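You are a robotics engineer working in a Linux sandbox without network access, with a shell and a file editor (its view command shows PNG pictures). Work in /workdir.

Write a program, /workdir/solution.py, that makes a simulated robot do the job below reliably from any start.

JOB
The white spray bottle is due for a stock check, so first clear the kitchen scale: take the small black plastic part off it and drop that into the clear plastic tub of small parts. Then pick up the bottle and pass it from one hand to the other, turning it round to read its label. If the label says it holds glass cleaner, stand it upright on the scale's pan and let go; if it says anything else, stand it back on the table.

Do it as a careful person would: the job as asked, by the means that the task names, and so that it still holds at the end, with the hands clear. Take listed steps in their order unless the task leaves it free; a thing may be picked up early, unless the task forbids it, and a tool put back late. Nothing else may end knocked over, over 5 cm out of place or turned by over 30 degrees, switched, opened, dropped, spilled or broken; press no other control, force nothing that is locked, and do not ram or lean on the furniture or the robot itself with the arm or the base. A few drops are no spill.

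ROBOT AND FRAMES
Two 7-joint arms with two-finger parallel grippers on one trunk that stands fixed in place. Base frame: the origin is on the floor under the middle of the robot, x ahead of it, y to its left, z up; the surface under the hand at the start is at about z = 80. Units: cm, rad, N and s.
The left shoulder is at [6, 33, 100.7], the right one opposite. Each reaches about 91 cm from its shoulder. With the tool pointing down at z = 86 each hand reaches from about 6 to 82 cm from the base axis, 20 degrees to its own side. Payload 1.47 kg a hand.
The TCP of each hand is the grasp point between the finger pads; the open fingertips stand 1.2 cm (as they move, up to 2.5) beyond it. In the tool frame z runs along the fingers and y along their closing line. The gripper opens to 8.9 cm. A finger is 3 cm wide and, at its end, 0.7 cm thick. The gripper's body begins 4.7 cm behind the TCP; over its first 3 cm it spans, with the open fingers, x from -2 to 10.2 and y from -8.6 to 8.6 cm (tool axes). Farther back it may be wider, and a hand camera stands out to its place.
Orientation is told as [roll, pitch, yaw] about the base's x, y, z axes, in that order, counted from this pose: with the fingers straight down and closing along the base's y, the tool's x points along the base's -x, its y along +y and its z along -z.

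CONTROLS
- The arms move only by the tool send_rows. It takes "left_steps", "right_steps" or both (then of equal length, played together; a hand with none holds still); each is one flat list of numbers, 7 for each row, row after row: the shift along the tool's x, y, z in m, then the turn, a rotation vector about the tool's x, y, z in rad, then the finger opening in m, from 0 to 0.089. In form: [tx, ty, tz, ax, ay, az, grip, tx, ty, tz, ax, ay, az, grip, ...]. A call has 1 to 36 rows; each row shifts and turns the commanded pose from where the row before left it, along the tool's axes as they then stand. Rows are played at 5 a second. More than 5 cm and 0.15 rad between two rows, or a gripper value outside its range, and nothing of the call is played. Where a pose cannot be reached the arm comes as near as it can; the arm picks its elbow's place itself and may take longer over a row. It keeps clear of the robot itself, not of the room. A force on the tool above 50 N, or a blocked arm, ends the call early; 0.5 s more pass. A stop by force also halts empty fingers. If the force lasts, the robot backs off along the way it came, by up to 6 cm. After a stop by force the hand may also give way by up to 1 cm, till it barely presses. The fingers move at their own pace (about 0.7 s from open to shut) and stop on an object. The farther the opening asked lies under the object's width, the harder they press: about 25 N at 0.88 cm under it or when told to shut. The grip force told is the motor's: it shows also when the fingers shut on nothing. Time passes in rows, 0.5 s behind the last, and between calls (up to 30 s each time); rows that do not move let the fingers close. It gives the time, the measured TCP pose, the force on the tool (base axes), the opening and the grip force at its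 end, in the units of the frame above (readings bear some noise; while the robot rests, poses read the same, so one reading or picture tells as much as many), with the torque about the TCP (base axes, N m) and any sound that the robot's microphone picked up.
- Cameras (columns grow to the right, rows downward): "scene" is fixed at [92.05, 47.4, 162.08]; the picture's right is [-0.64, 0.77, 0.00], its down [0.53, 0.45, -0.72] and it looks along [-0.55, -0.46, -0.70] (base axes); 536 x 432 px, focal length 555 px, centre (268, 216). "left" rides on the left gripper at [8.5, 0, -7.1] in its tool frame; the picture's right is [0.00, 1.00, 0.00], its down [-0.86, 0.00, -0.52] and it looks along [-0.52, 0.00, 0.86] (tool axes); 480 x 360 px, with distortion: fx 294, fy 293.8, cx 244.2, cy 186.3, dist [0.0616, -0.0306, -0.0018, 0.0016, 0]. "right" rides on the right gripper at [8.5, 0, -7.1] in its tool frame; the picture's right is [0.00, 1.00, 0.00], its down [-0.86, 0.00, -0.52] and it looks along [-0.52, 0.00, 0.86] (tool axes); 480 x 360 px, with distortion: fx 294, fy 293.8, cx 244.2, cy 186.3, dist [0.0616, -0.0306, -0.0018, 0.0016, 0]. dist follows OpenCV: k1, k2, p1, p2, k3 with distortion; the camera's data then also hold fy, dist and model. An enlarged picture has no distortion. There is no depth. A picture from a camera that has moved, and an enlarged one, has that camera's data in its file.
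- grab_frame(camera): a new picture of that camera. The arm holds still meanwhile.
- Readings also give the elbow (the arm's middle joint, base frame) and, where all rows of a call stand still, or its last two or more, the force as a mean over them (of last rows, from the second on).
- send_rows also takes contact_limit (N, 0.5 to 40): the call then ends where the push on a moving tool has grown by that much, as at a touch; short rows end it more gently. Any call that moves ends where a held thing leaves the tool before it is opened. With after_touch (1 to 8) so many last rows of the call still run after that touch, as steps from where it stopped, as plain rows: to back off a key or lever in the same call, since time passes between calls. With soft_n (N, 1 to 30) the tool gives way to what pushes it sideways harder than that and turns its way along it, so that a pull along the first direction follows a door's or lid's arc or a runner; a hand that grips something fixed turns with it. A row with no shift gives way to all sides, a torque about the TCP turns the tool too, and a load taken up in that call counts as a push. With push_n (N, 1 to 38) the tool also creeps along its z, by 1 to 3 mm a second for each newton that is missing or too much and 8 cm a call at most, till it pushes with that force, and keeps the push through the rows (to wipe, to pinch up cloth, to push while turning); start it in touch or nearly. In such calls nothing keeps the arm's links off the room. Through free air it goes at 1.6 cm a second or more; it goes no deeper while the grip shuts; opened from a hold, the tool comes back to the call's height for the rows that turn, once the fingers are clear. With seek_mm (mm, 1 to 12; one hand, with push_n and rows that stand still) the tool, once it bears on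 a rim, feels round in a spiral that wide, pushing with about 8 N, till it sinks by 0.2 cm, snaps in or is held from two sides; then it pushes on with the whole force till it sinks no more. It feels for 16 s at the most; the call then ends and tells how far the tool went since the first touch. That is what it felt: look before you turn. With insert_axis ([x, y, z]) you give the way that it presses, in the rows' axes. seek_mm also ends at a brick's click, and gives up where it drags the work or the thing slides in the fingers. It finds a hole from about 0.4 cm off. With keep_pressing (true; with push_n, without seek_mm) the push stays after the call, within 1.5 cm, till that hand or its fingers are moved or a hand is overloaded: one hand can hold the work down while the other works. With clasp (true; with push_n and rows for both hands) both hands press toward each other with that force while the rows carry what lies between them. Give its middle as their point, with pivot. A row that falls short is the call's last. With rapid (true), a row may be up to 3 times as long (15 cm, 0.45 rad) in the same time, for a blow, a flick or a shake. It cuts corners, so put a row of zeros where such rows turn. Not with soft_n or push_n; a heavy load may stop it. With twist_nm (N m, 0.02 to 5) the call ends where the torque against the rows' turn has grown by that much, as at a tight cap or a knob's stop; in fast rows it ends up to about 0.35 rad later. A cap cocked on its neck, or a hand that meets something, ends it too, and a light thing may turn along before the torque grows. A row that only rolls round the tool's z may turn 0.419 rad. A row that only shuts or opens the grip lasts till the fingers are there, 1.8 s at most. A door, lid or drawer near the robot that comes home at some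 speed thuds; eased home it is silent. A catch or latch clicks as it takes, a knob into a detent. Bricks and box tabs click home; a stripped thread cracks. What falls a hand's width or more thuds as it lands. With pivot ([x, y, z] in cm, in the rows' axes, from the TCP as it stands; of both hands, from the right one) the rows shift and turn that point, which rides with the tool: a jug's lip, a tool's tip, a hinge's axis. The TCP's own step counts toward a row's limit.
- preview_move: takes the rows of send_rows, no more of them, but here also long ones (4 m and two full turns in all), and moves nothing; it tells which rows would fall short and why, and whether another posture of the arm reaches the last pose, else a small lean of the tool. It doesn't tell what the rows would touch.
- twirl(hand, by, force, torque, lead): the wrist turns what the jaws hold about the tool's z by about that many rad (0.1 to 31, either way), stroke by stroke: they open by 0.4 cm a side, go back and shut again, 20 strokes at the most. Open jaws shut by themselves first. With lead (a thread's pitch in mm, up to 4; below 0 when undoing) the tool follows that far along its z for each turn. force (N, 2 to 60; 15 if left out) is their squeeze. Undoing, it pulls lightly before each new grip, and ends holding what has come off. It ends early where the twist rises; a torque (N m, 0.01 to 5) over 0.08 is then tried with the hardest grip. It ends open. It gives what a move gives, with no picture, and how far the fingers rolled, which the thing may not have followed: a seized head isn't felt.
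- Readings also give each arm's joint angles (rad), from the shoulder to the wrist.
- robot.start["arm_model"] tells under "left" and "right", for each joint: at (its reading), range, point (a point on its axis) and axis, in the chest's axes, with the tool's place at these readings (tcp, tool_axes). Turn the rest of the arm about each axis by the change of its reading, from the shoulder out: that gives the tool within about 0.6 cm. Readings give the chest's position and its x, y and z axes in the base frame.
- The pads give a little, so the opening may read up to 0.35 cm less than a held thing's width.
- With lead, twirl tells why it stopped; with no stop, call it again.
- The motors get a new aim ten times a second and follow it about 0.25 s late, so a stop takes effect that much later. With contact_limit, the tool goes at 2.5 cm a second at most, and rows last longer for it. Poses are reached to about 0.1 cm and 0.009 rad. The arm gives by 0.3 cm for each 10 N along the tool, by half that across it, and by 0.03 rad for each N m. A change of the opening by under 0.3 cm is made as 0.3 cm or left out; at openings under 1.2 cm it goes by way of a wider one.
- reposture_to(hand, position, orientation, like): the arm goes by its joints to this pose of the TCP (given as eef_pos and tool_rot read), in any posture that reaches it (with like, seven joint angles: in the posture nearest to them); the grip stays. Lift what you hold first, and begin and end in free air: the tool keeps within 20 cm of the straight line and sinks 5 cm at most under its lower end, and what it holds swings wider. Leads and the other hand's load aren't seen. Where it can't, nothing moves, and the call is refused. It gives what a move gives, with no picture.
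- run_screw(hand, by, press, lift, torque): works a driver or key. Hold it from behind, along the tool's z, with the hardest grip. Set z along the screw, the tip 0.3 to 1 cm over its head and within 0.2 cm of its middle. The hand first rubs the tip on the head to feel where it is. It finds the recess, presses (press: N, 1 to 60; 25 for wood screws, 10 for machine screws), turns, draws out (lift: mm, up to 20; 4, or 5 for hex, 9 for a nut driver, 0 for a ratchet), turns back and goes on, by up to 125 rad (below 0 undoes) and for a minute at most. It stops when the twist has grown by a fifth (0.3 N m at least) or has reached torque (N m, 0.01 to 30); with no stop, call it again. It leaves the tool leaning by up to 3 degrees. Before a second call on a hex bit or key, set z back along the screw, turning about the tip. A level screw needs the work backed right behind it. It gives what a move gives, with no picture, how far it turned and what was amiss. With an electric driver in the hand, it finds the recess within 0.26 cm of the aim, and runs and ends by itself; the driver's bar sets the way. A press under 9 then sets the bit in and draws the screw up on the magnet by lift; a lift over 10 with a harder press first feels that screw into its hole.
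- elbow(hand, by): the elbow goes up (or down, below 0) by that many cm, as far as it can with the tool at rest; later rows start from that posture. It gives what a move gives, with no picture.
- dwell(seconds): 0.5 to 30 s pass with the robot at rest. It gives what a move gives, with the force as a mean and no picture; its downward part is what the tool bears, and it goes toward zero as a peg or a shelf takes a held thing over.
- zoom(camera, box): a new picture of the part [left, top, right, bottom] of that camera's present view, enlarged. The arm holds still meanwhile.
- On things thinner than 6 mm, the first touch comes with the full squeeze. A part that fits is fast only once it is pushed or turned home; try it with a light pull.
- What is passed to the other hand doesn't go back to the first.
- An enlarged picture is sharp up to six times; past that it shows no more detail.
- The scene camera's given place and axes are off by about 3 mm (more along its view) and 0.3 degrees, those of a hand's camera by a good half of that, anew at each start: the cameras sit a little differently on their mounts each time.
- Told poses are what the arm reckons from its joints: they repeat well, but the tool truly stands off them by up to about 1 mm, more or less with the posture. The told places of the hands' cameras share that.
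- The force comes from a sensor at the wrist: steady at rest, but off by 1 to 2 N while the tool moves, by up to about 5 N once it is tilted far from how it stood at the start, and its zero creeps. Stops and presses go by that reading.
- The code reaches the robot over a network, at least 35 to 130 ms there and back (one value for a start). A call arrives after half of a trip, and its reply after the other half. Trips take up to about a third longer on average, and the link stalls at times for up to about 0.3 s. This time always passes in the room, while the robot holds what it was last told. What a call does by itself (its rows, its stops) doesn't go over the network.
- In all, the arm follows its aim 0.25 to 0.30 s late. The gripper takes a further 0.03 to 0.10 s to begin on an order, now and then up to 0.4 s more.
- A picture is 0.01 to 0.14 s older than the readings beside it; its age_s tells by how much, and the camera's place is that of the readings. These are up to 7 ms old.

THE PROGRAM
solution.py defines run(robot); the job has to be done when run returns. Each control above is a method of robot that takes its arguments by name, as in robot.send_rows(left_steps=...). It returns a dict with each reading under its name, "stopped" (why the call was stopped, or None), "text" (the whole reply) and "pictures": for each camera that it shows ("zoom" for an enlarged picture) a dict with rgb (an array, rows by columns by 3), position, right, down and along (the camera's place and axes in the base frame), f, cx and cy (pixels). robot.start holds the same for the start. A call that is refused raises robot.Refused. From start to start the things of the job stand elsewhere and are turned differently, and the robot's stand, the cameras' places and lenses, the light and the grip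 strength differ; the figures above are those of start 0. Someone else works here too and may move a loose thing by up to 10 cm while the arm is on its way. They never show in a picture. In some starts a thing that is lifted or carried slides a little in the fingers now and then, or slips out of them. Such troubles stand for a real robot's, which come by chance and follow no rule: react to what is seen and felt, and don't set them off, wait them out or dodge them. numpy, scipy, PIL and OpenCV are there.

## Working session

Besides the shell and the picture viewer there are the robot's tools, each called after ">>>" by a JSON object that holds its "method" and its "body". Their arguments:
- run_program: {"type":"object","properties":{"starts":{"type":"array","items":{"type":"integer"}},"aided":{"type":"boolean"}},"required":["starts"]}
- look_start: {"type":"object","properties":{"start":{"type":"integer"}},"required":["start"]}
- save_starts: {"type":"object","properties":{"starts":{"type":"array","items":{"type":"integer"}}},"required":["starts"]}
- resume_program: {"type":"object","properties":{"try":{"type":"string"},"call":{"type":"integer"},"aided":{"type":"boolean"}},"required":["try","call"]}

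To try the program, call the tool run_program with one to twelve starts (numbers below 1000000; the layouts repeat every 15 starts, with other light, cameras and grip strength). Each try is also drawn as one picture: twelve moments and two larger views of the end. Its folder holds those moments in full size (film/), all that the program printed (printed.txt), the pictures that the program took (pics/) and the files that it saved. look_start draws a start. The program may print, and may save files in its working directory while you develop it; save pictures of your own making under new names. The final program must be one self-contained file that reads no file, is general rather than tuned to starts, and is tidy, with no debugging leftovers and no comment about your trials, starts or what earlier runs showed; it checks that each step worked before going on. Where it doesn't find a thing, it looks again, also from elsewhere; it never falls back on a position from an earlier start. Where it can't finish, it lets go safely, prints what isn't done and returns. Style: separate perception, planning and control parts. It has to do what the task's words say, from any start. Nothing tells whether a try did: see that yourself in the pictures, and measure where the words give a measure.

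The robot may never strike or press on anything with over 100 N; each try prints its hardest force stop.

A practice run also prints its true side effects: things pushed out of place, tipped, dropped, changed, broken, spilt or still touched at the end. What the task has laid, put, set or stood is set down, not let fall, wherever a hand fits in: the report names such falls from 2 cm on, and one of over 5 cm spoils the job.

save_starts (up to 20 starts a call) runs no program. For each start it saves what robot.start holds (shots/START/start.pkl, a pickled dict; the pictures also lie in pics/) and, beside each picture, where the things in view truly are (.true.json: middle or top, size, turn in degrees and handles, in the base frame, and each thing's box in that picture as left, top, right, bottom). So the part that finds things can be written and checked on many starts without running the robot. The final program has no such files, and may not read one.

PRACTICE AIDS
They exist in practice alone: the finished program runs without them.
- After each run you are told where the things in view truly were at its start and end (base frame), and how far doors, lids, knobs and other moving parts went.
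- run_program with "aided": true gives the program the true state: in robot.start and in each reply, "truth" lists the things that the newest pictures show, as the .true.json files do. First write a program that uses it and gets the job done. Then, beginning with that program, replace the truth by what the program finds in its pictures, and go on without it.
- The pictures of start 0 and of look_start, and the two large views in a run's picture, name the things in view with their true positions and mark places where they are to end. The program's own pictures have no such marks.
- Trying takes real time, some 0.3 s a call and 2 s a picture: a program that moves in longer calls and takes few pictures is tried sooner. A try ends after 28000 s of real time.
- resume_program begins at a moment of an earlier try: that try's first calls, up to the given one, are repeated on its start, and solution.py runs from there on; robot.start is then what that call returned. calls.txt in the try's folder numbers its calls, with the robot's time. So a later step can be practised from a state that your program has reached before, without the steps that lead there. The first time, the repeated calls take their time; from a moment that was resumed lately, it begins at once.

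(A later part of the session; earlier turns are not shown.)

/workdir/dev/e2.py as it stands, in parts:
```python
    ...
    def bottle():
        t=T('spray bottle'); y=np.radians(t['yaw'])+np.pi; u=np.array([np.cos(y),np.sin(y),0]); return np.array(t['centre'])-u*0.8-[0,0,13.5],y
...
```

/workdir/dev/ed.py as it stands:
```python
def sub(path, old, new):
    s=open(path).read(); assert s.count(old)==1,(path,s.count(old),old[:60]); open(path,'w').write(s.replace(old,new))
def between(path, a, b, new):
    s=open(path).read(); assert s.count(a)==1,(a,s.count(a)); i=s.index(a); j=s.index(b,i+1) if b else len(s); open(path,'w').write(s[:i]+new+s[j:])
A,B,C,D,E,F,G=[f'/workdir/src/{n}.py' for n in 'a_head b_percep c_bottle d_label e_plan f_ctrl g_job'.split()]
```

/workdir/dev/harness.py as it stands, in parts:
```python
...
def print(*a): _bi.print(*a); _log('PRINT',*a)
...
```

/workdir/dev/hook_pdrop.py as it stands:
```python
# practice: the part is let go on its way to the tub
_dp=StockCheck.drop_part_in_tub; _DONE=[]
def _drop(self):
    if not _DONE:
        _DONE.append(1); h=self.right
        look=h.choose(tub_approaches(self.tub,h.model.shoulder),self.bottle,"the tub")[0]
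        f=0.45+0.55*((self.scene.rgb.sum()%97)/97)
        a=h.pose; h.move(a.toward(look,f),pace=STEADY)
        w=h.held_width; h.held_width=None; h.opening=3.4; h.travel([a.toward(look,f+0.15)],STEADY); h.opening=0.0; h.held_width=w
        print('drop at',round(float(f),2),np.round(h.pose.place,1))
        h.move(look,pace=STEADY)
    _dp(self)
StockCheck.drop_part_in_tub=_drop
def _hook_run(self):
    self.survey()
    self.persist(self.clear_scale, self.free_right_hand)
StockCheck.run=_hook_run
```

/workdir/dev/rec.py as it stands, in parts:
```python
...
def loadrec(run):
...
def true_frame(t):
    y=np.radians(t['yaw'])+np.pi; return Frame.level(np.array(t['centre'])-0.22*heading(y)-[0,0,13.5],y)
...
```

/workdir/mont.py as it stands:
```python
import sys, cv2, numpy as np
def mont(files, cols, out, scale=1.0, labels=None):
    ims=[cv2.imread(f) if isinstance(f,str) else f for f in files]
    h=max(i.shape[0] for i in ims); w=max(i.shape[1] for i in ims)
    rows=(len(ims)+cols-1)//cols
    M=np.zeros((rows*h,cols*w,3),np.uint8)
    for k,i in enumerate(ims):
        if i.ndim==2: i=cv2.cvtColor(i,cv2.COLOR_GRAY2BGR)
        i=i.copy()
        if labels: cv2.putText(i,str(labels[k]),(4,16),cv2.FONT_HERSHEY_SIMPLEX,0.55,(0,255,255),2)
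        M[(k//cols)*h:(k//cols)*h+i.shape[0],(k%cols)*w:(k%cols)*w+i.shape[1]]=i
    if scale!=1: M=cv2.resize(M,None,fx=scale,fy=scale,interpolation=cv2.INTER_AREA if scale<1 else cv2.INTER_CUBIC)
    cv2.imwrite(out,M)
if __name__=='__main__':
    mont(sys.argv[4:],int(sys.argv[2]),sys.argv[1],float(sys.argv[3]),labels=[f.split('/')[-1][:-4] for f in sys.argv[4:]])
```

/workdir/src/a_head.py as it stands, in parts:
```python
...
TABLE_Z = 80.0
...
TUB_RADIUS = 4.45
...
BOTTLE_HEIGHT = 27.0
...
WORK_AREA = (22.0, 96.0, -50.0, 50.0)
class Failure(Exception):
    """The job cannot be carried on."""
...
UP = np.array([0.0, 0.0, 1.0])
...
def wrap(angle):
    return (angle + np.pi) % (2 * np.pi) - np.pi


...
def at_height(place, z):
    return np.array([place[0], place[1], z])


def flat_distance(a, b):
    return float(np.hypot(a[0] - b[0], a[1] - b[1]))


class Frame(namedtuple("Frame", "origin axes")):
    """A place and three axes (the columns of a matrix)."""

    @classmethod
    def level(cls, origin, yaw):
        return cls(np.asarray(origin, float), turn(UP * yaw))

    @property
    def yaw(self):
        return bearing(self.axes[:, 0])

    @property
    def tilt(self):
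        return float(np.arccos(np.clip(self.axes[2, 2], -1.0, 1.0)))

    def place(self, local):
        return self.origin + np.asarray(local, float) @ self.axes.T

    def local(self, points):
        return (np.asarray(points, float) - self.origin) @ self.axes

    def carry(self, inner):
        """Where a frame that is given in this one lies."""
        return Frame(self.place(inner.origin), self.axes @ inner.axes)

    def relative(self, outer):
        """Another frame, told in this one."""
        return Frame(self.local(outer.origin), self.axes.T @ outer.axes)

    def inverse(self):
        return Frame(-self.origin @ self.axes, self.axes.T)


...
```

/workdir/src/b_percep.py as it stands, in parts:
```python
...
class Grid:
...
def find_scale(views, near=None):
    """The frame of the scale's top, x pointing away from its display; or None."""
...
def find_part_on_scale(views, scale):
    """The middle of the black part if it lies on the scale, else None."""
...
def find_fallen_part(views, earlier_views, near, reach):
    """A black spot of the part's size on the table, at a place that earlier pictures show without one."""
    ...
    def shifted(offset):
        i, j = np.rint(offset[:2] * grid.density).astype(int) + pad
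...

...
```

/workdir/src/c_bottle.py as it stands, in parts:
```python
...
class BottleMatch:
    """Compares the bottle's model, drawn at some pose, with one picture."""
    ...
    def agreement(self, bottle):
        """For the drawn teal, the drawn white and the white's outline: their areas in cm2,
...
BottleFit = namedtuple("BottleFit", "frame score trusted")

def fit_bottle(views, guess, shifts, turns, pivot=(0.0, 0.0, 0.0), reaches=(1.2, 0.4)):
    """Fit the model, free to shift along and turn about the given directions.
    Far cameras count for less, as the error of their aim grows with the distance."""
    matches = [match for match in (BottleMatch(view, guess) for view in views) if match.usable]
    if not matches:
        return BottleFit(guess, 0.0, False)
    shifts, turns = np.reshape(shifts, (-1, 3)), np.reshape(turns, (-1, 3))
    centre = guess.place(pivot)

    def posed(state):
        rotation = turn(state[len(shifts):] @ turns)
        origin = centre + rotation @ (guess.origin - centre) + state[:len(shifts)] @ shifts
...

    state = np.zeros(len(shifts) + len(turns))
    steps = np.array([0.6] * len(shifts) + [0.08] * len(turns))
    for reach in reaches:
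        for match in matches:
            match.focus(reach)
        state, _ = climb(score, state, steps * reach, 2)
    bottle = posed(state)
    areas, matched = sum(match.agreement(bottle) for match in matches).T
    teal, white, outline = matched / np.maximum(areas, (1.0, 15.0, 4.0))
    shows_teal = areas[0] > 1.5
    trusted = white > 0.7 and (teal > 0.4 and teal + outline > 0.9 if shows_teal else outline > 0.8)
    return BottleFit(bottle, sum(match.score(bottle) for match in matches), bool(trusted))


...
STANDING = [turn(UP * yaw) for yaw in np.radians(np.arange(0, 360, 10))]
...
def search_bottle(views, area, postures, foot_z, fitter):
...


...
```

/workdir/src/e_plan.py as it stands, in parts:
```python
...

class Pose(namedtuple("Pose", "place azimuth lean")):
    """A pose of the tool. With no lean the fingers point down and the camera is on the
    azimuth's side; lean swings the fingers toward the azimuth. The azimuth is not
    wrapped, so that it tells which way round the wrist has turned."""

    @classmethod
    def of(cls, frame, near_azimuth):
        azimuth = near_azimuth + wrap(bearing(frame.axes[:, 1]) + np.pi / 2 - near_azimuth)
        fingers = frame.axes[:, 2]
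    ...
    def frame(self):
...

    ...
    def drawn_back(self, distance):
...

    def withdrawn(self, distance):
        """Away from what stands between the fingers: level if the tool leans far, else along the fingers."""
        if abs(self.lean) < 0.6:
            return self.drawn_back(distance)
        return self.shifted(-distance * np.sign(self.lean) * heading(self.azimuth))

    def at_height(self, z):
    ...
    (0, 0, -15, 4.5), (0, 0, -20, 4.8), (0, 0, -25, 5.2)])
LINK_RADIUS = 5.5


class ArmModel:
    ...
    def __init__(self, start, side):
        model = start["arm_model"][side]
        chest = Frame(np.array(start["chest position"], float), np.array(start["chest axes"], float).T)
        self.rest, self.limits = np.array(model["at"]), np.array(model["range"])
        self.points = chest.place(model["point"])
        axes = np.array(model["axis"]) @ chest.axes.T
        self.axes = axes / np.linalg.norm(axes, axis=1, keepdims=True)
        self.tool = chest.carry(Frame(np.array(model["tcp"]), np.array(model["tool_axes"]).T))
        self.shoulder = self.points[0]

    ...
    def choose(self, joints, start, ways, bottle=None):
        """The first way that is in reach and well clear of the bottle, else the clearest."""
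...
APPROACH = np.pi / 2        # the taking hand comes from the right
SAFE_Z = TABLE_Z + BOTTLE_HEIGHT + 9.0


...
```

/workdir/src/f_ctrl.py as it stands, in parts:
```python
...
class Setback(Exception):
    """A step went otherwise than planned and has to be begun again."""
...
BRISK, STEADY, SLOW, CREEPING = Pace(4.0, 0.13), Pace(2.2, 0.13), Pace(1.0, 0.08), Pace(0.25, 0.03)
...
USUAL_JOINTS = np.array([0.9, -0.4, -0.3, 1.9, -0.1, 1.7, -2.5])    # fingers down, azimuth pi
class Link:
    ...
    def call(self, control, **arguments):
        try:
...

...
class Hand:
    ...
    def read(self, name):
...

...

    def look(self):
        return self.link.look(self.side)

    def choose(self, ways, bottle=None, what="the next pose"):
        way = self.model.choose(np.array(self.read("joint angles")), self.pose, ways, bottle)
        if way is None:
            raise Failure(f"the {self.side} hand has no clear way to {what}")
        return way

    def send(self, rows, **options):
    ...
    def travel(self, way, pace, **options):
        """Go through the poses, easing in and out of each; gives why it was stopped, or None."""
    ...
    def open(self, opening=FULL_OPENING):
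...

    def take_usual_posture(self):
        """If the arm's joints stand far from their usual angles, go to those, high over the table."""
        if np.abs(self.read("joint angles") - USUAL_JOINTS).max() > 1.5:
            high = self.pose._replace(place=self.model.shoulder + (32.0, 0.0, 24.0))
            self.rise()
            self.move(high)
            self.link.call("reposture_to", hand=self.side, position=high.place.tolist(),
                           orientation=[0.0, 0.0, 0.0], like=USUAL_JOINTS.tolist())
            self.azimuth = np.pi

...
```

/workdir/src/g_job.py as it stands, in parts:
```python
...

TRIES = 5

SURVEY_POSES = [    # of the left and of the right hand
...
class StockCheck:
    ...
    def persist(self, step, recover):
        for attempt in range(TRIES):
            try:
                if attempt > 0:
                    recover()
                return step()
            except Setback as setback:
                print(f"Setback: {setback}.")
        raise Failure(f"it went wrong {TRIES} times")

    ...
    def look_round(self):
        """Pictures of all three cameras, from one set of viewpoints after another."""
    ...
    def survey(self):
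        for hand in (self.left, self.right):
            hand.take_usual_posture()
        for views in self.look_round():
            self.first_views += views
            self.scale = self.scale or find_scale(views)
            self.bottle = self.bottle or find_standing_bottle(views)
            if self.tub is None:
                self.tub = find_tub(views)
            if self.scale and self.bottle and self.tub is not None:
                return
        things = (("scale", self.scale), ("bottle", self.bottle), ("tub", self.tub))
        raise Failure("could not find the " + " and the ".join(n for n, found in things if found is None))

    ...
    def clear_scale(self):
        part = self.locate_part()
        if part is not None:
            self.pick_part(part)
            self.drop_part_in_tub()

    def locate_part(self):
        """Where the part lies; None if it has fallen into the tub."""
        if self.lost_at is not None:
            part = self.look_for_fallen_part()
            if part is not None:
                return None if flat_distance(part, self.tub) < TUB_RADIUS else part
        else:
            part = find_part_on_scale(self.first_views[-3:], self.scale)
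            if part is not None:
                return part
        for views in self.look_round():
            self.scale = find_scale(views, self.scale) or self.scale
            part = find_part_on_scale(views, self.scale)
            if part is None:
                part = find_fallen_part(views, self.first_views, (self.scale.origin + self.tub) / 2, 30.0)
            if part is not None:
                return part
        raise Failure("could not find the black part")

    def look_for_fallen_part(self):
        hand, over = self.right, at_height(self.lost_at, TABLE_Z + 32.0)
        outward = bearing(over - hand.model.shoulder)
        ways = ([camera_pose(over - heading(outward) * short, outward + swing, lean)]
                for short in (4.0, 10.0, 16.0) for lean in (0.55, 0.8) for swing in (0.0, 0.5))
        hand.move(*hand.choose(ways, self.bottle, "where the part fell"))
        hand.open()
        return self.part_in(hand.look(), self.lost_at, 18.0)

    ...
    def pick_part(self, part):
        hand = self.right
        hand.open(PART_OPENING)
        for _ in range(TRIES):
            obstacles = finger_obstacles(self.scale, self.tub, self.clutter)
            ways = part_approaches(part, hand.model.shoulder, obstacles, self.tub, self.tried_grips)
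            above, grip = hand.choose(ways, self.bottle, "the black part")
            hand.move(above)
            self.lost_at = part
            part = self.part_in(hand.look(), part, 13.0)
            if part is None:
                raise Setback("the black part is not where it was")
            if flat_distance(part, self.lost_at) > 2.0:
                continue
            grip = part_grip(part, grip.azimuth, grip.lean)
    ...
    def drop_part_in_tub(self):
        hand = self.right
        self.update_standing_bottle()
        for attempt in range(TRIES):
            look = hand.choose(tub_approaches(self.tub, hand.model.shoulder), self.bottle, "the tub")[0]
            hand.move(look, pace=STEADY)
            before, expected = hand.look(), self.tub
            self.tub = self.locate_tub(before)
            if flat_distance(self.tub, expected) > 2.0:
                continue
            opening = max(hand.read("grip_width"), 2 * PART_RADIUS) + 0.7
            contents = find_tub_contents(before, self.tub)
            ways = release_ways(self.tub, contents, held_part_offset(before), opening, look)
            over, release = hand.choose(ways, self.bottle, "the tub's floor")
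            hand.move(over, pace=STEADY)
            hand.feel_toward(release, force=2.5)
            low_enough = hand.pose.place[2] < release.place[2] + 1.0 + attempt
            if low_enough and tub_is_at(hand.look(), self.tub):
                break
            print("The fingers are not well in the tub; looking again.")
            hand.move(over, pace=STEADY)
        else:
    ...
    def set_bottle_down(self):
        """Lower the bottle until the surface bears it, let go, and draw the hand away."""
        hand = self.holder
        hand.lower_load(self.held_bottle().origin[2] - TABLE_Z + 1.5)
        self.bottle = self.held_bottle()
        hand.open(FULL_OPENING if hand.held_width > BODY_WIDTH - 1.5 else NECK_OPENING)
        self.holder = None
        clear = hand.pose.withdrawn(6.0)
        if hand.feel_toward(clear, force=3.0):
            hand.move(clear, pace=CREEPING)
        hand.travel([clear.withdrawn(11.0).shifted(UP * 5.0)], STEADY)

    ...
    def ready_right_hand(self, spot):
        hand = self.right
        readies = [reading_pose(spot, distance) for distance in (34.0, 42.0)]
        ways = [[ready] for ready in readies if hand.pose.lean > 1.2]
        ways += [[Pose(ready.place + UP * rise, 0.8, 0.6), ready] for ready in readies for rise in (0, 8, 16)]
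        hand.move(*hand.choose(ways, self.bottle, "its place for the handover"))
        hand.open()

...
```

```bash
cd /workdir && cat > dev/e1.py <<'E'
exec(open('dev/ed.py').read())
# --- bottle fit
sub(C,'''def fit_bottle(views,''','''def looks_like_bottle(agreement):
    areas, matched = agreement.T
    teal, white, outline = matched / np.maximum(areas, (1.0, 15.0, 4.0))
    return white > 0.7 and (teal > 0.4 and teal + outline > 0.9 if areas[0] > 1.5 else outline > 0.8)


def fit_bottle(views,''')
between(C,'    areas, matched = sum(match.agreement','    return BottleFit(bottle, sum(','''    agreements = [match.agreement(bottle) for match in matches]
    showing_head = [agreement for agreement in agreements if agreement[0, 0] > 5.0]
    trusted = any(map(looks_like_bottle, [sum(agreements), *showing_head]))
''')
sub(C,'bool(trusted))','trusted)')
sub(C,'''    Far cameras count for less, as the error of their aim grows with the distance."""''',
'''    Far cameras count for less, as the error of their aim grows with the distance.
    The fit is trusted if all pictures together bear it out, or one that shows the head."""''')
# --- planning
sub(E,'''        """Away from what stands between the fingers: level if the tool leans far, else along the fingers."""
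        if abs(self.lean) < 0.6:
            return self.drawn_back(distance)
''','''        """Away from what stands between the fingers: level if the tool leans far, else along
        the fingers, but only till they are clear above the bottle."""
        if abs(self.lean) < 0.6:
            return self.drawn_back(np.clip(SAFE_Z + 2.0 - self.place[2], 0.0, distance))
''')
sub(E,'SAFE_Z = TABLE_Z + BOTTLE_HEIGHT + 9.0\n','')
sub(E,'''class Pose(namedtuple(''','''SAFE_Z = TABLE_Z + BOTTLE_HEIGHT + 9.0      # at this height a hand passes over everything


class Pose(namedtuple(''')
sub(E,'LINK_RADIUS = 5.5\n','LINK_RADIUS = 5.5\nLEAST_ELBOW_BEND = 0.6      # the arm is at full stretch a little below this\n')
sub(E,'''        self.points = chest.place(model["point"])
''','''        self.limits[3, 0] = LEAST_ELBOW_BEND
        self.points = chest.place(model["point"])
''')
# --- control
sub(F,'''    def choose(self, ways, bottle=None, what="the next pose"):
        way = self.model.choose(np.array(self.read("joint angles")), self.pose, ways, bottle)
        if way is None:
            raise Failure(f"the {self.side} hand has no clear way to {what}")
        return way
''','''    def choose(self, ways, what, bottle=None):
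        """The best of these ways. If there is none, an empty hand goes to its usual posture for a fresh start."""
        way = self.model.choose(self.joints, self.pose, ways, bottle)
        if way is None:
            if self.held_width is None:
                self.take_usual_posture()
            raise Setback(f"the {self.side} hand has no clear way to {what}")
        return way
''')
sub(F,'''    def look(self):
        return self.link.look(self.side)
''','''    @property
    def joints(self):
        return np.array(self.read("joint angles"), float)

    def look(self):
        return self.link.look(self.side)
''')
between(F,'    def take_usual_posture(self):',None,'''    @property
    def is_in_odd_posture(self):
        return np.abs(self.joints - USUAL_JOINTS).max() > 1.5

    def take_usual_posture(self):
        """Go high over the table, and bring the joints to their usual angles there."""
        high = self.model.shoulder + (32.0, 0.0, 24.0)
        self.rise()
        self.travel([self.pose._replace(place=high)], BRISK)
        self.link.call("reposture_to", hand=self.side, position=high.tolist(),
                       orientation=[0.0, 0.0, 0.0], like=USUAL_JOINTS.tolist())
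        self.azimuth = np.pi

    def rise(self, z=SAFE_Z):
        """Go straight up to this height, with a lean at which the arm reaches that far."""
        pose = self.pose
        if pose.place[2] < z - 0.5:
            leans = (np.clip(pose.lean, -0.3, 0.7), 0.4, -0.4, 0.8, -0.8)
            ways = [[pose.at_height(z)._replace(lean=lean)] for lean in leans]
            self.travel(self.model.choose(self.joints, pose, ways) or ways[0], BRISK)
            if self.pose.place[2] < z - 4.0:
                raise Setback(f"the {self.side} hand cannot rise")
''')
# --- job
s=open(G).read()
import re
s=s.replace('hand.choose(ways, self.bottle, "where the part fell")','hand.choose(ways, "where the part fell", self.bottle)')
s=s.replace('hand.choose(ways, self.bottle, "the black part")','hand.choose(ways, "the black part", self.bottle)')
s=s.replace('self.bottle, "the tub")[0]','"the tub", self.bottle)[0]')
s=s.replace('''hand.choose(ways, self.bottle, "the tub's floor")''','''hand.choose(ways, "the tub's floor", self.bottle)''')
s=s.replace('hand.choose(ways, self.bottle, "its place for the handover")','hand.choose(ways, "its place for the handover", self.bottle)')
s=s.replace('what="','"')
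open(G,'w').write(s)
sub(G,'TRIES = 5\n','TRIES = 5           # of one move\nATTEMPTS = 8        # of one of the job\'s steps\n')
sub(G,'''        for attempt in range(TRIES):
            try:''','''        for attempt in range(ATTEMPTS):
            try:''')
sub(G,'went wrong {TRIES} times','went wrong {ATTEMPTS} times')
sub(G,'''            hand.take_usual_posture()
''','''            if hand.is_in_odd_posture:
                hand.take_usual_posture()
''')
sub(G,'''        part = self.locate_part()
        if part is not None:
            self.pick_part(part)
            self.drop_part_in_tub()
''','''        if self.right.held_width is None:
            part = self.locate_part()
            if part is None:
                return
            self.pick_part(part)
        self.drop_part_in_tub()
''')
between(G,'    def locate_part(self):','    def look_for_fallen_part','''    def locate_part(self):
        """Where the part lies; None if it has fallen into the tub."""
        for part in self.search_for_part():
            if part is not None:
                return None if flat_distance(part, self.tub) < TUB_RADIUS else part
        if self.lost_at is not None and flat_distance(self.lost_at, self.tub) < TUB_RADIUS:
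            print("The black part left the fingers over the tub, and lies nowhere outside it.")
            return None
        raise Failure("could not find the black part")

    def search_for_part(self):
        """What one look after another finds of the part."""
        if self.lost_at is None:
            yield find_part_on_scale(self.first_views[-3:], self.scale)
        else:
            yield self.look_for_fallen_part()
        for views in self.look_round():
            self.scale = find_scale(views, self.scale) or self.scale
            yield find_part_on_scale(views, self.scale)
            yield find_fallen_part(views, self.first_views, (self.scale.origin + self.tub) / 2, 30.0)

''')
sub(G,'clear.withdrawn(11.0).shifted(UP * 5.0)','clear.shifted(UP * 5.0).withdrawn(11.0)')
E
python dev/e1.py && grep -n "choose(" src/*.py dev/hook*.py | cut -c1-170; sed -i 's/,self.bottle,"the tub")/,"the tub",self.bottle)/' dev/hook_pdrop.py
cat > dev/t10.py <<'E'
exec(open('dev/rec.py').read())
import os
from multiprocessing import Pool
_l=looks_like_bottle; FL=[]
def looks_like_bottle(a): r=_l(a); FL.append(bool(r)); return r
_f=fit_bottle
def job(run):
    out=[]
    V,R=loadrec(run)
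    for n,a,k,t in R:
        if n in('find_standing_bottle','find_bottle') and 'spray bottle' in t and len(a[0])>1:
            fit=search_bottle(a[0],a[1] if len(a)>1 else WORK_AREA,STANDING,a[2] if n=='find_standing_bottle' and len(a)>2 else TABLE_Z,fit_standing_bottle)
            ms=[m for m in (BottleMatch(v,fit.frame) for v in a[0]) if m.usable]
            ag=[m.agreement(fit.frame) for m in ms]
            tf=true_frame(t['spray bottle']); e=flat_distance(tf.origin,fit.frame.origin); ey=abs(np.degrees(wrap(tf.yaw-fit.frame.yaw)))
            if not _l(sum(ag)) or e>1.2 or ey>10: out.append(f"{run} {n} trusted {fit.trusted} pooled {_l(sum(ag))} err {e:.1f} {ey:.0f} tilt {t['spray bottle']['tilt']} {[(round(x[0,0],1),bool(_l(x))) for x in ag]}")
    return out
runs=[r for r in sorted(os.listdir('runs')) if r[:3] in('017','022','027','020') and os.path.exists(f'runs/{r}/rec.pkl')]
with Pool(2) as p:
    for o in p.imap(job,runs):
        for l in o: print(l,flush=True)
E
OMP_NUM_THREADS=1 timeout 560 python dev/t10.py
```

```text
src/e_plan.py:138:    def choose(self, joints, start, ways, bottle=None):
src/f_ctrl.py:83:    def choose(self, ways, what, bottle=None):
src/f_ctrl.py:85:        way = self.model.choose(self.joints, self.pose, ways, bottle)
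src/f_ctrl.py:219:            self.travel(self.model.choose(self.joints, pose, ways) or ways[0], BRISK)
src/g_job.py:130:        hand.move(*hand.choose(ways, "where the part fell", self.bottle))
src/g_job.py:152:            above, grip = hand.choose(ways, "the black part", self.bottle)
src/g_job.py:182:            look = hand.choose(tub_approaches(self.tub, hand.model.shoulder), "the tub", self.bottle)[0]
src/g_job.py:191:            over, release = hand.choose(ways, "the tub's floor", self.bottle)
src/g_job.py:273:            above, grip = hand.choose((approaching([grip], 10.0) for grip in grips), "the bottle's head")
src/g_job.py:297:            above, grip, *_, upright = hand.choose(
src/g_job.py:345:        hand.carry(*hand.choose(ways, "turn the bottle"))
src/g_job.py:351:        raised, there = hand.choose(ways, "the bottle's place")
src/g_job.py:396:        hand.move(*hand.choose(ways, "its place for the handover", self.bottle))
dev/hook_pdrop.py:6:        look=h.choose(tub_approaches(self.tub,h.model.shoulder),self.bottle,"the tub")[0]
017_start1 find_bottle trusted False pooled False err 25.8 77 tilt 89 [(np.float64(14.1), False), (np.float64(0.0), False)]
017_start1 find_bottle trusted False pooled False err 13.0 64 tilt 89 [(np.float64(12.6), False), (np.float64(16.4), False), (np.float64(0.0), False)]
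017_start9 find_bottle trusted False pooled False err 16.2 27 tilt 89 [(np.float64(12.0), False), (np.float64(0.0), False)]
017_start9 find_bottle trusted False pooled False err 15.2 100 tilt 89 [(np.float64(5.4), False), (np.float64(0.0), False), (np.float64(0.0), False)]
017_start9 find_bottle trusted False pooled False err 16.7 112 tilt 89 [(np.float64(3.4), False), (np.float64(18.4), False), (np.float64(7.2), False)]
017_start9 find_bottle trusted False pooled False err 9.3 93 tilt 89 [(np.float64(9.4), False), (np.float64(15.0), False), (np.float64(6.3), False)]
022_start10 find_bottle trusted False pooled False err 19.6 104 tilt 91 [(np.float64(11.6), False), (np.float64(0.0), False)]
022_start9 find_bottle trusted False pooled False err 15.1 99 tilt 89 [(np.float64(12.4), False), (np.float64(0.0), False)]
022_start9 find_bottle trusted False pooled False err 13.6 147 tilt 89 [(np.float64(9.9), False), (np.float64(0.0), False), (np.float64(0.0), False)]
027_start94 find_bottle trusted True pooled False err 0.1 1 tilt 0 [(np.float64(15.7), False), (np.float64(9.9), True)]
```

```bash
cd /workdir && ./build.sh harness
```

```text
2070 solution.py
```

>>> {"method": "run_program", "body": {"starts": [92,94,97,98,99,200,201,202], "aided": true}}

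```text
start 92: the program ran to its end; ended at 189 s after 108 calls; force stops 0; side effects: none; picture: runs/028_start92/film.png
truly, at the start (base frame, cm): swivel housing middle [49.0, -20.9, 82.9], turned -60.0 degrees; plastic tub middle [74.2, 2.3, 82.4], turned -137.0 degrees; spray bottle middle [37.8, 7.9, 93.5], turned -22.0 degrees; kitchen scale pan top [49.8, -15.0, 81.8], turned -90.0 degrees; kitchen scale tare button middle [39.4, -20.5, 81.9], slid to -0.0 (shut 0.0, open 0.2); kitchen scale middle [48.0, -15.0, 80.9], turned -90.0 degrees; rechargeable battery middle [60.8, 22.6, 82.8], turned -15.0 degrees; rechargeable battery middle [61.0, 24.8, 82.8], turned -38.0 degrees; repair form pad middle [62.9, 12.6, 80.3], turned -97.0 degrees; rechargeable battery middle [61.1, 26.9, 82.8], turned -61.0 degrees; rechargeable battery middle [61.3, 29.1, 82.8], turned -84.0 degrees; battery rack middle [61.2, 28.0, 80.8], turned -94.0 degrees; rechargeable battery middle [61.4, 31.2, 82.8], turned -107.0 degrees; rechargeable battery middle [61.6, 33.3, 82.8], turned -130.0 degrees; lamp driver board middle [62.5, -11.0, 80.9], turned -71.0 degrees; radio board middle [63.5, -21.5, 80.9], turned -114.0 degrees
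truly, at the end (base frame, cm): swivel housing middle [75.8, 3.3, 81.5], turned -53.0 degrees; plastic tub middle [74.2, 2.3, 82.4], turned -137.0 degrees; spray bottle middle [49.6, -15.0, 95.3], turned -92.0 degrees; kitchen scale pan top [49.8, -15.0, 81.8], turned -90.0 degrees; terminal block middle [62.5, -34.0, 81.3], turned -97.0 degrees; kitchen scale tare button middle [39.4, -20.5, 81.9], slid to -0.0 (shut 0.0, open 0.2); cleaning brush middle [61.5, -48.0, 81.7], turned -78.0 degrees; kitchen scale middle [48.0, -15.0, 80.9], turned -90.0 degrees; spray bottle trigger middle [49.7, -11.3, 104.3], turned to -0.0 degrees (shut 0.0, open 20.0); radio board middle [63.5, -21.5, 80.9], turned -114.0 degrees; lid middle [71.0, -45.0, 84.7], turned -120.0 degrees; stripped cable end middle [73.1, -30.7, 82.0], turned -70.0 degrees; flux jar middle [71.0, -45.0, 82.5], turned -120.0 degrees; cable lug block middle [74.0, -33.0, 81.2], turned -70.0 degrees; lamp driver board middle [62.5, -11.0, 80.9], turned -71.0 degrees; sooted glass fuse middle [69.6, -15.8, 80.3], turned -55.0 degrees
truly, parts that move: kitchen scale tare button slides from 0 (shut) to 2 (open) mm: -0 at the start, -0 to -0 on the way, -0 at the end; slotted terminal screw turns from 0 (shut) to 340 (open) degrees: 0 at the start, 0 to 0 on the way, 0 at the end; cross-head terminal screw turns from 0 (shut) to 340 (open) degrees: 0 at the start, 0 to 0 on the way, 0 at the end; spray bottle trigger turns from 0 (shut) to 20 (open) degrees: -0 at the start, -0 to -0 on the way, -0 at the end; bit case lid turns from 0 (shut) to 150 (open) degrees: -0 at the start, -0 to -0 on the way, -0 at the end; bit case latch turns from 0 (shut) to 75 (open) degrees: 0 at the start, 0 to 0 on the way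, 0 at the end
The black part is in the tub.
Setback: the load has come off the left hand.
Setback: the bottle slid too far in the fingers.
The bottle is passed over. Its label says GLASS CLEANER.
The bottle stands on the scale.

start 94: the program ran to its end; ended at 133 s after 72 calls; force stops 0; side effects: none; picture: runs/028_start94/film.png
truly, at the start (base frame, cm): swivel housing middle [52.8, -20.2, 82.9], turned 141.0 degrees; plastic tub middle [74.2, 2.3, 82.4], turned -137.0 degrees; spray bottle middle [47.6, 6.8, 93.5], turned -112.0 degrees; kitchen scale pan top [49.8, -15.0, 81.8], turned -90.0 degrees; spray bottle trigger middle [48.9, 10.2, 102.5], turned to -0.0 degrees (shut 0.0, open 20.0); kitchen scale tare button middle [39.4, -20.5, 81.9], slid to -0.0 (shut 0.0, open 0.2); kitchen scale middle [48.0, -15.0, 80.9], turned -90.0 degrees; rechargeable battery middle [60.8, 22.6, 82.8], turned -15.0 degrees; rechargeable battery middle [61.0, 24.8, 82.8], turned -38.0 degrees; repair form pad middle [62.9, 12.6, 80.3], turned -97.0 degrees; rechargeable battery middle [61.1, 26.9, 82.8], turned -61.0 degrees; rechargeable battery middle [61.3, 29.1, 82.8], turned -84.0 degrees; battery rack middle [61.2, 28.0, 80.8], turned -94.0 degrees; rechargeable battery middle [61.4, 31.2, 82.8], turned -107.0 degrees; rechargeable battery middle [61.6, 33.3, 82.8], turned -130.0 degrees; lamp driver board middle [62.5, -11.0, 80.9], turned -71.0 degrees
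truly, at the end (base frame, cm): swivel housing middle [75.9, 3.3, 81.5], turned 149.0 degrees; plastic tub middle [74.2, 2.3, 82.4], turned -137.0 degrees; spray bottle middle [49.2, -15.6, 95.3], turned -92.0 degrees; kitchen scale pan top [49.8, -15.0, 81.8], turned -90.0 degrees; cross-head terminal screw middle [62.3, -35.6, 82.8], turned to 0.0 degrees (shut 0.0, open 340.0); slotted terminal screw middle [62.7, -32.4, 82.8], turned to 0.0 degrees (shut 0.0, open 340.0); terminal block middle [62.5, -34.0, 81.3], turned -97.0 degrees; kitchen scale tare button middle [39.4, -20.5, 81.9], slid to -0.0 (shut 0.0, open 0.2); cleaning brush middle [61.5, -48.0, 81.7], turned -78.0 degrees; kitchen scale middle [48.0, -15.0, 80.9], turned -90.0 degrees; spray bottle trigger middle [49.3, -11.9, 104.3], turned to -0.0 degrees (shut 0.0, open 20.0); radio board middle [63.5, -21.5, 80.9], turned -114.0 degrees; lid middle [71.0, -45.0, 84.7], turned -120.0 degrees; stripped cable end middle [73.1, -30.7, 82.0], turned -70.0 degrees; flux jar middle [71.0, -45.0, 82.5], turned -120.0 degrees; cable lug block middle [74.0, -33.0, 81.2], turned -70.0 degrees
truly, parts that move: spray bottle trigger turns from 0 (shut) to 20 (open) degrees: -0 at the start, -0 to -0 on the way, -0 at the end; kitchen scale tare button slides from 0 (shut) to 2 (open) mm: -0 at the start, -0 to -0 on the way, -0 at the end; slotted terminal screw turns from 0 (shut) to 340 (open) degrees: 0 at the start, 0 to 0 on the way, 0 at the end; cross-head terminal screw turns from 0 (shut) to 340 (open) degrees: 0 at the start, 0 to 0 on the way, 0 at the end; bit case lid turns from 0 (shut) to 150 (open) degrees: -0 at the start, -0 to -0 on the way, -0 at the end
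The black part is in the tub.
The bottle is passed over. Its label says GLASS CLEANER.
The bottle stands on the scale.

start 97: the program ran to its end; ended at 132 s after 75 calls; force stops 0; side effects: none; picture: runs/028_start97/film.png
truly, at the start (base frame, cm): swivel housing middle [40.0, -14.1, 82.9], turned 13.0 degrees; plastic tub middle [69.2, 2.3, 82.4], turned -137.0 degrees; spray bottle middle [34.9, 11.8, 93.5], turned -84.0 degrees; kitchen scale pan top [44.8, -15.0, 81.8], turned -90.0 degrees; spray bottle trigger middle [34.5, 15.5, 102.5], turned to -0.0 degrees (shut 0.0, open 20.0); kitchen scale tare button middle [34.4, -20.5, 81.9], slid to -0.0 (shut 0.0, open 0.2); rechargeable battery middle [55.8, 22.6, 82.8], turned -15.0 degrees; kitchen scale middle [43.0, -15.0, 80.9], turned -90.0 degrees; rechargeable battery middle [56.0, 24.8, 82.8], turned -38.0 degrees; rechargeable battery middle [56.1, 26.9, 82.8], turned -61.0 degrees; rechargeable battery middle [56.3, 29.1, 82.8], turned -84.0 degrees; repair form pad middle [57.9, 12.6, 80.3], turned -97.0 degrees; rechargeable battery middle [56.4, 31.2, 82.8], turned -107.0 degrees; battery rack middle [56.2, 28.0, 80.8], turned -94.0 degrees; rechargeable battery middle [56.6, 33.4, 82.8], turned -130.0 degrees
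truly, at the end (base frame, cm): swivel housing middle [71.0, 3.4, 81.5], turned 22.0 degrees; plastic tub middle [69.2, 2.3, 82.4], turned -137.0 degrees; spray bottle middle [44.7, -14.7, 95.3], turned -91.0 degrees; kitchen scale pan top [44.8, -15.0, 81.8], turned -90.0 degrees; terminal block middle [57.5, -34.0, 81.3], turned -97.0 degrees; kitchen scale tare button middle [34.4, -20.5, 81.9], slid to -0.0 (shut 0.0, open 0.2); kitchen scale middle [43.0, -15.0, 80.9], turned -90.0 degrees; cleaning brush middle [56.5, -48.0, 81.7], turned -78.0 degrees; radio board middle [58.5, -21.5, 80.9], turned -114.0 degrees; spray bottle trigger middle [44.8, -11.1, 104.3], turned to -0.0 degrees (shut 0.0, open 20.0); lid middle [66.0, -45.0, 84.7], turned -120.0 degrees; stripped cable end middle [68.1, -30.7, 82.0], turned -70.0 degrees; flux jar middle [66.0, -45.0, 82.5], turned -120.0 degrees; cable lug block middle [69.0, -33.0, 81.2], turned -70.0 degrees; lamp driver board middle [57.5, -11.0, 80.9], turned -71.0 degrees; sooted glass fuse middle [64.6, -15.8, 80.3], turned -55.0 degrees
truly, parts that move: spray bottle trigger turns from 0 (shut) to 20 (open) degrees: -0 at the start, -0 to -0 on the way, -0 at the end; kitchen scale tare button slides from 0 (shut) to 2 (open) mm: -0 at the start, -0 to -0 on the way, -0 at the end; slotted terminal screw turns from 0 (shut) to 340 (open) degrees: 0 at the start, 0 to 0 on the way, 0 at the end; cross-head terminal screw turns from 0 (shut) to 340 (open) degrees: 0 at the start, 0 to 0 on the way, 0 at the end; pouch zip slides from 0 (shut) to 110 (open) mm: 0 at the start, 0 to 0 on the way, 0 at the end; bit case lid turns from 0 (shut) to 150 (open) degrees: -0 at the start, -0 to -0 on the way, -0 at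 the end
The black part is in the tub.
The bottle's head is not between the fingers; looking again.
The bottle is passed over. Its label says GLASS CLEANER.
The bottle stands on the scale.

start 98: the program ran to its end; ended at 135 s after 71 calls; force stops 0; side effects: none; picture: runs/028_start98/film.png
truly, at the start (base frame, cm): swivel housing middle [52.5, -16.0, 82.9], turned -179.0 degrees; plastic tub middle [79.2, 2.3, 82.4], turned -137.0 degrees; spray bottle middle [51.0, 29.2, 93.5], turned -128.0 degrees; kitchen scale pan top [54.8, -15.0, 81.8], turned -90.0 degrees; spray bottle trigger middle [53.2, 32.1, 102.5], turned to -0.0 degrees (shut 0.0, open 20.0); kitchen scale tare button middle [44.4, -20.5, 81.9], slid to -0.0 (shut 0.0, open 0.2); kitchen scale middle [53.0, -15.0, 80.9], turned -90.0 degrees
truly, at the end (base frame, cm): swivel housing middle [80.6, 3.4, 81.5], turned -165.0 degrees; plastic tub middle [79.2, 2.3, 82.4], turned -137.0 degrees; spray bottle middle [54.8, -15.3, 95.3], turned -91.0 degrees; kitchen scale pan top [54.8, -15.0, 81.8], turned -90.0 degrees; terminal block middle [67.5, -34.0, 81.3], turned -97.0 degrees; kitchen scale tare button middle [44.4, -20.5, 81.9], slid to -0.0 (shut 0.0, open 0.2); cleaning brush middle [66.5, -48.0, 81.7], turned -78.0 degrees; radio board middle [68.5, -21.5, 80.9], turned -114.0 degrees; kitchen scale middle [53.0, -15.0, 80.9], turned -90.0 degrees; spray bottle trigger middle [54.8, -11.6, 104.3], turned to -0.0 degrees (shut 0.0, open 20.0); lid middle [76.0, -45.0, 84.7], turned -120.0 degrees; stripped cable end middle [78.1, -30.7, 82.0], turned -70.0 degrees; flux jar middle [76.0, -45.0, 82.5], turned -120.0 degrees; cable lug block middle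 [79.0, -33.0, 81.2], turned -70.0 degrees; lamp driver board middle [67.5, -11.0, 80.9], turned -71.0 degrees; sooted glass fuse middle [74.6, -15.8, 80.3], turned -55.0 degrees
truly, parts that move: spray bottle trigger turns from 0 (shut) to 20 (open) degrees: -0 at the start, -0 to -0 on the way, -0 at the end; kitchen scale tare button slides from 0 (shut) to 2 (open) mm: -0 at the start, -0 to -0 on the way, -0 at the end; slotted terminal screw turns from 0 (shut) to 340 (open) degrees: 0 at the start, 0 to 0 on the way, 0 at the end; cross-head terminal screw turns from 0 (shut) to 340 (open) degrees: 0 at the start, 0 to 0 on the way, 0 at the end; bit case lid turns from 0 (shut) to 150 (open) degrees: -0 at the start, -0 to -0 on the way, -0 at the end; pouch zip slides from 0 (shut) to 110 (open) mm: 0 at the start, 0 to 0 on the way, 0 at the end; bit case latch turns from 0 (shut) to 75 (open) degrees: 0 at the start, 0 to 0 on the way, 0 at the end
The black part is in the tub.
The bottle is passed over. Its label says GLASS CLEANER.
The bottle stands on the scale.

start 99: the program ran to its end; ended at 139 s after 80 calls; force stops 0; side effects: none; picture: runs/028_start99/film.png
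truly, at the start (base frame, cm): swivel housing middle [54.7, -24.4, 82.9], turned -87.0 degrees; plastic tub middle [74.2, -2.7, 82.4], turned -137.0 degrees; spray bottle middle [37.0, 12.1, 93.5], turned -48.0 degrees; kitchen scale pan top [49.8, -20.0, 81.8], turned -90.0 degrees; spray bottle trigger middle [34.6, 14.8, 102.5], turned to -0.0 degrees (shut 0.0, open 20.0); kitchen scale tare button middle [39.4, -25.5, 81.9], slid to -0.0 (shut 0.0, open 0.2); kitchen scale middle [48.0, -20.0, 80.9], turned -90.0 degrees; rechargeable battery middle [60.8, 17.6, 82.8], turned -15.0 degrees; rechargeable battery middle [61.0, 19.8, 82.8], turned -38.0 degrees; slotted terminal screw middle [62.7, -37.4, 82.8], turned to 0.0 degrees (shut 0.0, open 340.0); rechargeable battery middle [61.1, 21.9, 82.8], turned -61.0 degrees; repair form pad middle [62.9, 7.6, 80.3], turned -97.0 degrees; radio board middle [63.5, -26.5, 80.9], turned -114.0 degrees; cross-head terminal screw middle [62.3, -40.6, 82.8], turned to 0.0 degrees (shut 0.0, open 340.0); rechargeable battery middle [61.3, 24.1, 82.8], turned -84.0 degrees; terminal block middle [62.5, -39.0, 81.3], turned -97.0 degrees
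truly, at the end (base frame, cm): swivel housing middle [76.0, -1.9, 81.5], turned -82.0 degrees; plastic tub middle [74.2, -2.7, 82.4], turned -137.0 degrees; spray bottle middle [49.9, -19.8, 95.3], turned -90.0 degrees; kitchen scale pan top [49.8, -20.0, 81.8], turned -90.0 degrees; terminal block middle [62.5, -39.0, 81.3], turned -97.0 degrees; kitchen scale tare button middle [39.4, -25.5, 81.9], slid to -0.0 (shut 0.0, open 0.2); kitchen scale middle [48.0, -20.0, 80.9], turned -90.0 degrees; radio board middle [63.5, -26.5, 80.9], turned -114.0 degrees; spray bottle trigger middle [49.9, -16.1, 104.3], turned to -0.0 degrees (shut 0.0, open 20.0); cleaning brush middle [61.5, -53.0, 81.7], turned -78.0 degrees; lid middle [71.0, -50.0, 84.7], turned -120.0 degrees; stripped cable end middle [73.1, -35.7, 82.0], turned -70.0 degrees; flux jar middle [71.0, -50.0, 82.5], turned -120.0 degrees; cable lug block middle [74.0, -38.0, 81.2], turned -70.0 degrees; lamp driver board middle [62.5, -16.0, 80.9], turned -71.0 degrees; sooted glass fuse middle [69.6, -20.8, 80.3], turned -55.0 degrees
truly, parts that move: spray bottle trigger turns from 0 (shut) to 20 (open) degrees: -0 at the start, -0 to -0 on the way, -0 at the end; kitchen scale tare button slides from 0 (shut) to 2 (open) mm: -0 at the start, -0 to -0 on the way, -0 at the end; slotted terminal screw turns from 0 (shut) to 340 (open) degrees: 0 at the start, 0 to 0 on the way, 0 at the end; cross-head terminal screw turns from 0 (shut) to 340 (open) degrees: 0 at the start, 0 to 0 on the way, 0 at the end; pouch zip slides from 0 (shut) to 110 (open) mm: 0 at the start, 0 to 0 on the way, 0 at the end; bit case lid turns from 0 (shut) to 150 (open) degrees: -0 at the start, -0 to -0 on the way, -0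 at the end; bit case latch turns from 0 (shut) to 75 (open) degrees: 0 at the start, 0 to 0 on the way, 0 at the end
The black part is not between the fingers; looking again.
The black part is in the tub.
The bottle is passed over. Its label says GLASS CLEANER.
The bottle stands on the scale.

start 200: the program ran to its end; ended at 134 s after 69 calls; force stops 0; side effects: none; picture: runs/028_start200/film.png
truly, at the start (base frame, cm): swivel housing middle [52.4, -14.2, 82.9], turned -62.0 degrees; plastic tub middle [79.2, 2.3, 82.4], turned -137.0 degrees; spray bottle middle [45.8, 19.4, 93.5], turned -91.0 degrees; kitchen scale pan top [54.8, -15.0, 81.8], turned -90.0 degrees; spray bottle trigger middle [45.9, 23.1, 102.5], turned to -0.0 degrees (shut 0.0, open 20.0); kitchen scale tare button middle [44.4, -20.5, 81.9], slid to -0.0 (shut 0.0, open 0.2); kitchen scale middle [53.0, -15.0, 80.9], turned -90.0 degrees; rechargeable battery middle [65.8, 22.6, 82.8], turned -15.0 degrees; rechargeable battery middle [66.0, 24.8, 82.8], turned -38.0 degrees; rechargeable battery middle [66.1, 26.9, 82.8], turned -61.0 degrees
truly, at the end (base frame, cm): swivel housing middle [81.1, 3.5, 81.5], turned -64.0 degrees; plastic tub middle [79.2, 2.3, 82.4], turned -137.0 degrees; spray bottle middle [55.0, -14.7, 95.3], turned -92.0 degrees; kitchen scale pan top [54.8, -15.0, 81.8], turned -90.0 degrees; terminal block middle [67.5, -34.0, 81.3], turned -97.0 degrees; kitchen scale tare button middle [44.4, -20.5, 81.9], slid to -0.0 (shut 0.0, open 0.2); kitchen scale middle [53.0, -15.0, 80.9], turned -90.0 degrees; radio board middle [68.5, -21.5, 80.9], turned -114.0 degrees; cleaning brush middle [66.5, -48.0, 81.7], turned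 -78.0 degrees; spray bottle trigger middle [55.1, -11.1, 104.3], turned to -0.0 degrees (shut 0.0, open 20.0); lid middle [76.0, -45.0, 84.7], turned -120.0 degrees; stripped cable end middle [78.1, -30.7, 82.0], turned -70.0 degrees; flux jar middle [76.0, -45.0, 82.5], turned -120.0 degrees; cable lug block middle [79.0, -33.0, 81.2], turned -70.0 degrees; lamp driver board middle [67.5, -11.0, 80.9], turned -71.0 degrees; sooted glass fuse middle [74.6, -15.8, 80.3], turned -55.0 degrees
truly, parts that move: spray bottle trigger turns from 0 (shut) to 20 (open) degrees: -0 at the start, -0 to -0 on the way, -0 at the end; kitchen scale tare button slides from 0 (shut) to 2 (open) mm: -0 at the start, -0 to -0 on the way, -0 at the end; slotted terminal screw turns from 0 (shut) to 340 (open) degrees: 0 at the start, 0 to 0 on the way, 0 at the end; cross-head terminal screw turns from 0 (shut) to 340 (open) degrees: 0 at the start, 0 to 0 on the way, 0 at the end; bit case lid turns from 0 (shut) to 150 (open) degrees: -0 at the start, -0 to -0 on the way, -0 at the end; bit case latch turns from 0 (shut) to 75 (open) degrees: 0 at the start, 0 to 0 on the way, 0 at the end
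The black part is in the tub.
The bottle is passed over. Its label says GLASS CLEANER.
The bottle stands on the scale.

start 201: the program ran to its end; ended at 157 s after 83 calls; force stops 0; side effects: none; picture: runs/028_start201/film.png
truly, at the start (base frame, cm): swivel housing middle [43.5, -22.0, 82.9], turned -80.0 degrees; plastic tub middle [74.2, 2.3, 82.4], turned -137.0 degrees; spray bottle middle [42.6, 32.7, 93.5], turned 88.0 degrees; kitchen scale pan top [49.8, -15.0, 81.8], turned -90.0 degrees; spray bottle trigger middle [42.4, 29.0, 102.5], turned to -0.0 degrees (shut 0.0, open 20.0); kitchen scale tare button middle [39.4, -20.5, 81.9], slid to -0.0 (shut 0.0, open 0.2); cross-head terminal screw middle [62.3, -35.6, 82.8], turned to 0.0 degrees (shut 0.0, open 340.0); rechargeable battery middle [60.8, 22.6, 82.8], turned -15.0 degrees; slotted terminal screw middle [62.7, -32.4, 82.8], turned to 0.0 degrees (shut 0.0, open 340.0); rechargeable battery middle [61.0, 24.8, 82.8], turned -38.0 degrees; rechargeable battery middle [61.1, 26.9, 82.8], turned -61.0 degrees; kitchen scale middle [48.0, -15.0, 80.9], turned -90.0 degrees; rechargeable battery middle [61.3, 29.1, 82.8], turned -84.0 degrees; terminal block middle [62.5, -34.0, 81.3], turned -97.0 degrees; rechargeable battery middle [61.4, 31.2, 82.8], turned -107.0 degrees; battery rack middle [61.2, 28.0, 80.8], turned -94.0 degrees
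truly, at the end (base frame, cm): swivel housing middle [75.9, 3.5, 81.5], turned -75.0 degrees; plastic tub middle [74.2, 2.3, 82.4], turned -137.0 degrees; spray bottle middle [49.6, -15.4, 95.3], turned -91.0 degrees; kitchen scale pan top [49.8, -15.0, 81.8], turned -90.0 degrees; terminal block middle [62.5, -34.0, 81.3], turned -97.0 degrees; kitchen scale tare button middle [39.4, -20.5, 81.9], slid to -0.0 (shut 0.0, open 0.2); spray bottle trigger middle [49.6, -11.7, 104.3], turned to -0.0 degrees (shut 0.0, open 20.0); cleaning brush middle [61.5, -48.0, 81.7], turned -78.0 degrees; kitchen scale middle [48.0, -15.0, 80.9], turned -90.0 degrees; radio board middle [63.5, -21.5, 80.9], turned -114.0 degrees; lid middle [71.0, -45.0, 84.7], turned -120.0 degrees; stripped cable end middle [73.1, -30.7, 82.0], turned -70.0 degrees; flux jar middle [71.0, -45.0, 82.5], turned -120.0 degrees; cable lug block middle [74.0, -33.0, 81.2], turned -70.0 degrees; lamp driver board middle [62.5, -11.0, 80.9], turned -71.0 degrees; sooted glass fuse middle [69.6, -15.8, 80.3], turned -55.0 degrees
truly, parts that move: spray bottle trigger turns from 0 (shut) to 20 (open) degrees: -0 at the start, -0 to -0 on the way, -0 at the end; kitchen scale tare button slides from 0 (shut) to 2 (open) mm: -0 at the start, -0 to -0 on the way, -0 at the end; cross-head terminal screw turns from 0 (shut) to 340 (open) degrees: 0 at the start, 0 to 0 on the way, 0 at the end; slotted terminal screw turns from 0 (shut) to 340 (open) degrees: 0 at the start, 0 to 0 on the way, 0 at the end; bit case lid turns from 0 (shut) to 150 (open) degrees: -0 at the start, -0 to -0 on the way, -0 at the end; bit case latch turns from 0 (shut) to 75 (open) degrees: 0 at the start, 0 to 0 on the way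, 0 at the end; pouch zip slides from 0 (shut) to 110 (open) mm: 0 at the start, 0 to 0 on the way, 0 at the end
The black part is not between the fingers; looking again.
The black part is in the tub.
The bottle is passed over. Its label says GLASS CLEANER.
The bottle stands on the scale.

start 202: the program ran to its end; ended at 130 s after 70 calls; force stops 0; side effects: none; picture: runs/028_start202/film.png
truly, at the start (base frame, cm): swivel housing middle [40.0, -14.1, 82.9], turned 13.0 degrees; plastic tub middle [69.2, 2.3, 82.4], turned -137.0 degrees; spray bottle middle [34.9, 11.8, 93.5], turned -84.0 degrees; kitchen scale pan top [44.8, -15.0, 81.8], turned -90.0 degrees; spray bottle trigger middle [34.5, 15.5, 102.5], turned to -0.0 degrees (shut 0.0, open 20.0); kitchen scale tare button middle [34.4, -20.5, 81.9], slid to -0.0 (shut 0.0, open 0.2); kitchen scale middle [43.0, -15.0, 80.9], turned -90.0 degrees; lamp driver board middle [57.5, -11.0, 80.9], turned -71.0 degrees; rechargeable battery middle [55.8, 22.6, 82.8], turned -15.0 degrees; radio board middle [58.5, -21.5, 80.9], turned -114.0 degrees; rechargeable battery middle [56.0, 24.8, 82.8], turned -38.0 degrees; slotted terminal screw middle [57.7, -32.4, 82.8], turned to 0.0 degrees (shut 0.0, open 340.0); rechargeable battery middle [56.1, 26.9, 82.8], turned -61.0 degrees; rechargeable battery middle [56.3, 29.1, 82.8], turned -84.0 degrees; repair form pad middle [57.9, 12.6, 80.3], turned -97.0 degrees; cross-head terminal screw middle [57.3, -35.6, 82.8], turned to 0.0 degrees (shut 0.0, open 340.0)
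truly, at the end (base frame, cm): swivel housing middle [71.0, 4.0, 81.5], turned 24.0 degrees; plastic tub middle [69.3, 2.5, 82.4], turned -136.0 degrees; spray bottle middle [44.3, -15.0, 95.3], turned -90.0 degrees; kitchen scale pan top [44.8, -15.0, 81.8], turned -90.0 degrees; terminal block middle [57.5, -34.0, 81.3], turned -97.0 degrees; kitchen scale tare button middle [34.4, -20.5, 81.9], slid to -0.0 (shut 0.0, open 0.2); cleaning brush middle [56.5, -48.0, 81.7], turned -78.0 degrees; kitchen scale middle [43.0, -15.0, 80.9], turned -90.0 degrees; spray bottle trigger middle [44.4, -11.4, 104.3], turned to -0.0 degrees (shut 0.0, open 20.0); radio board middle [58.5, -21.5, 80.9], turned -114.0 degrees; lid middle [66.0, -45.0, 84.7], turned -120.0 degrees; stripped cable end middle [68.1, -30.7, 82.0], turned -70.0 degrees; flux jar middle [66.0, -45.0, 82.5], turned -120.0 degrees; cable lug block middle [69.0, -33.0, 81.2], turned -70.0 degrees; lamp driver board middle [57.5, -11.0, 80.9], turned -71.0 degrees; sooted glass fuse middle [64.6, -15.8, 80.3], turned -55.0 degrees
truly, parts that move: spray bottle trigger turns from 0 (shut) to 20 (open) degrees: -0 at the start, -0 to -0 on the way, -0 at the end; kitchen scale tare button slides from 0 (shut) to 2 (open) mm: -0 at the start, -0 to -0 on the way, -0 at the end; slotted terminal screw turns from 0 (shut) to 340 (open) degrees: 0 at the start, 0 to 0 on the way, 0 at the end; cross-head terminal screw turns from 0 (shut) to 340 (open) degrees: 0 at the start, 0 to 0 on the way, 0 at the end; bit case lid turns from 0 (shut) to 150 (open) degrees: -0 at the start, -0 to -0 on the way, -0 at the end; pouch zip slides from 0 (shut) to 110 (open) mm: 0 at the start, 0 to 0 on the way, 0 at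 the end; bit case latch turns from 0 (shut) to 75 (open) degrees: 0 at the start, 0 to 0 on the way, 0 at the end
The black part is in the tub.
The bottle is passed over. Its label says GLASS CLEANER.
The bottle stands on the scale.
```

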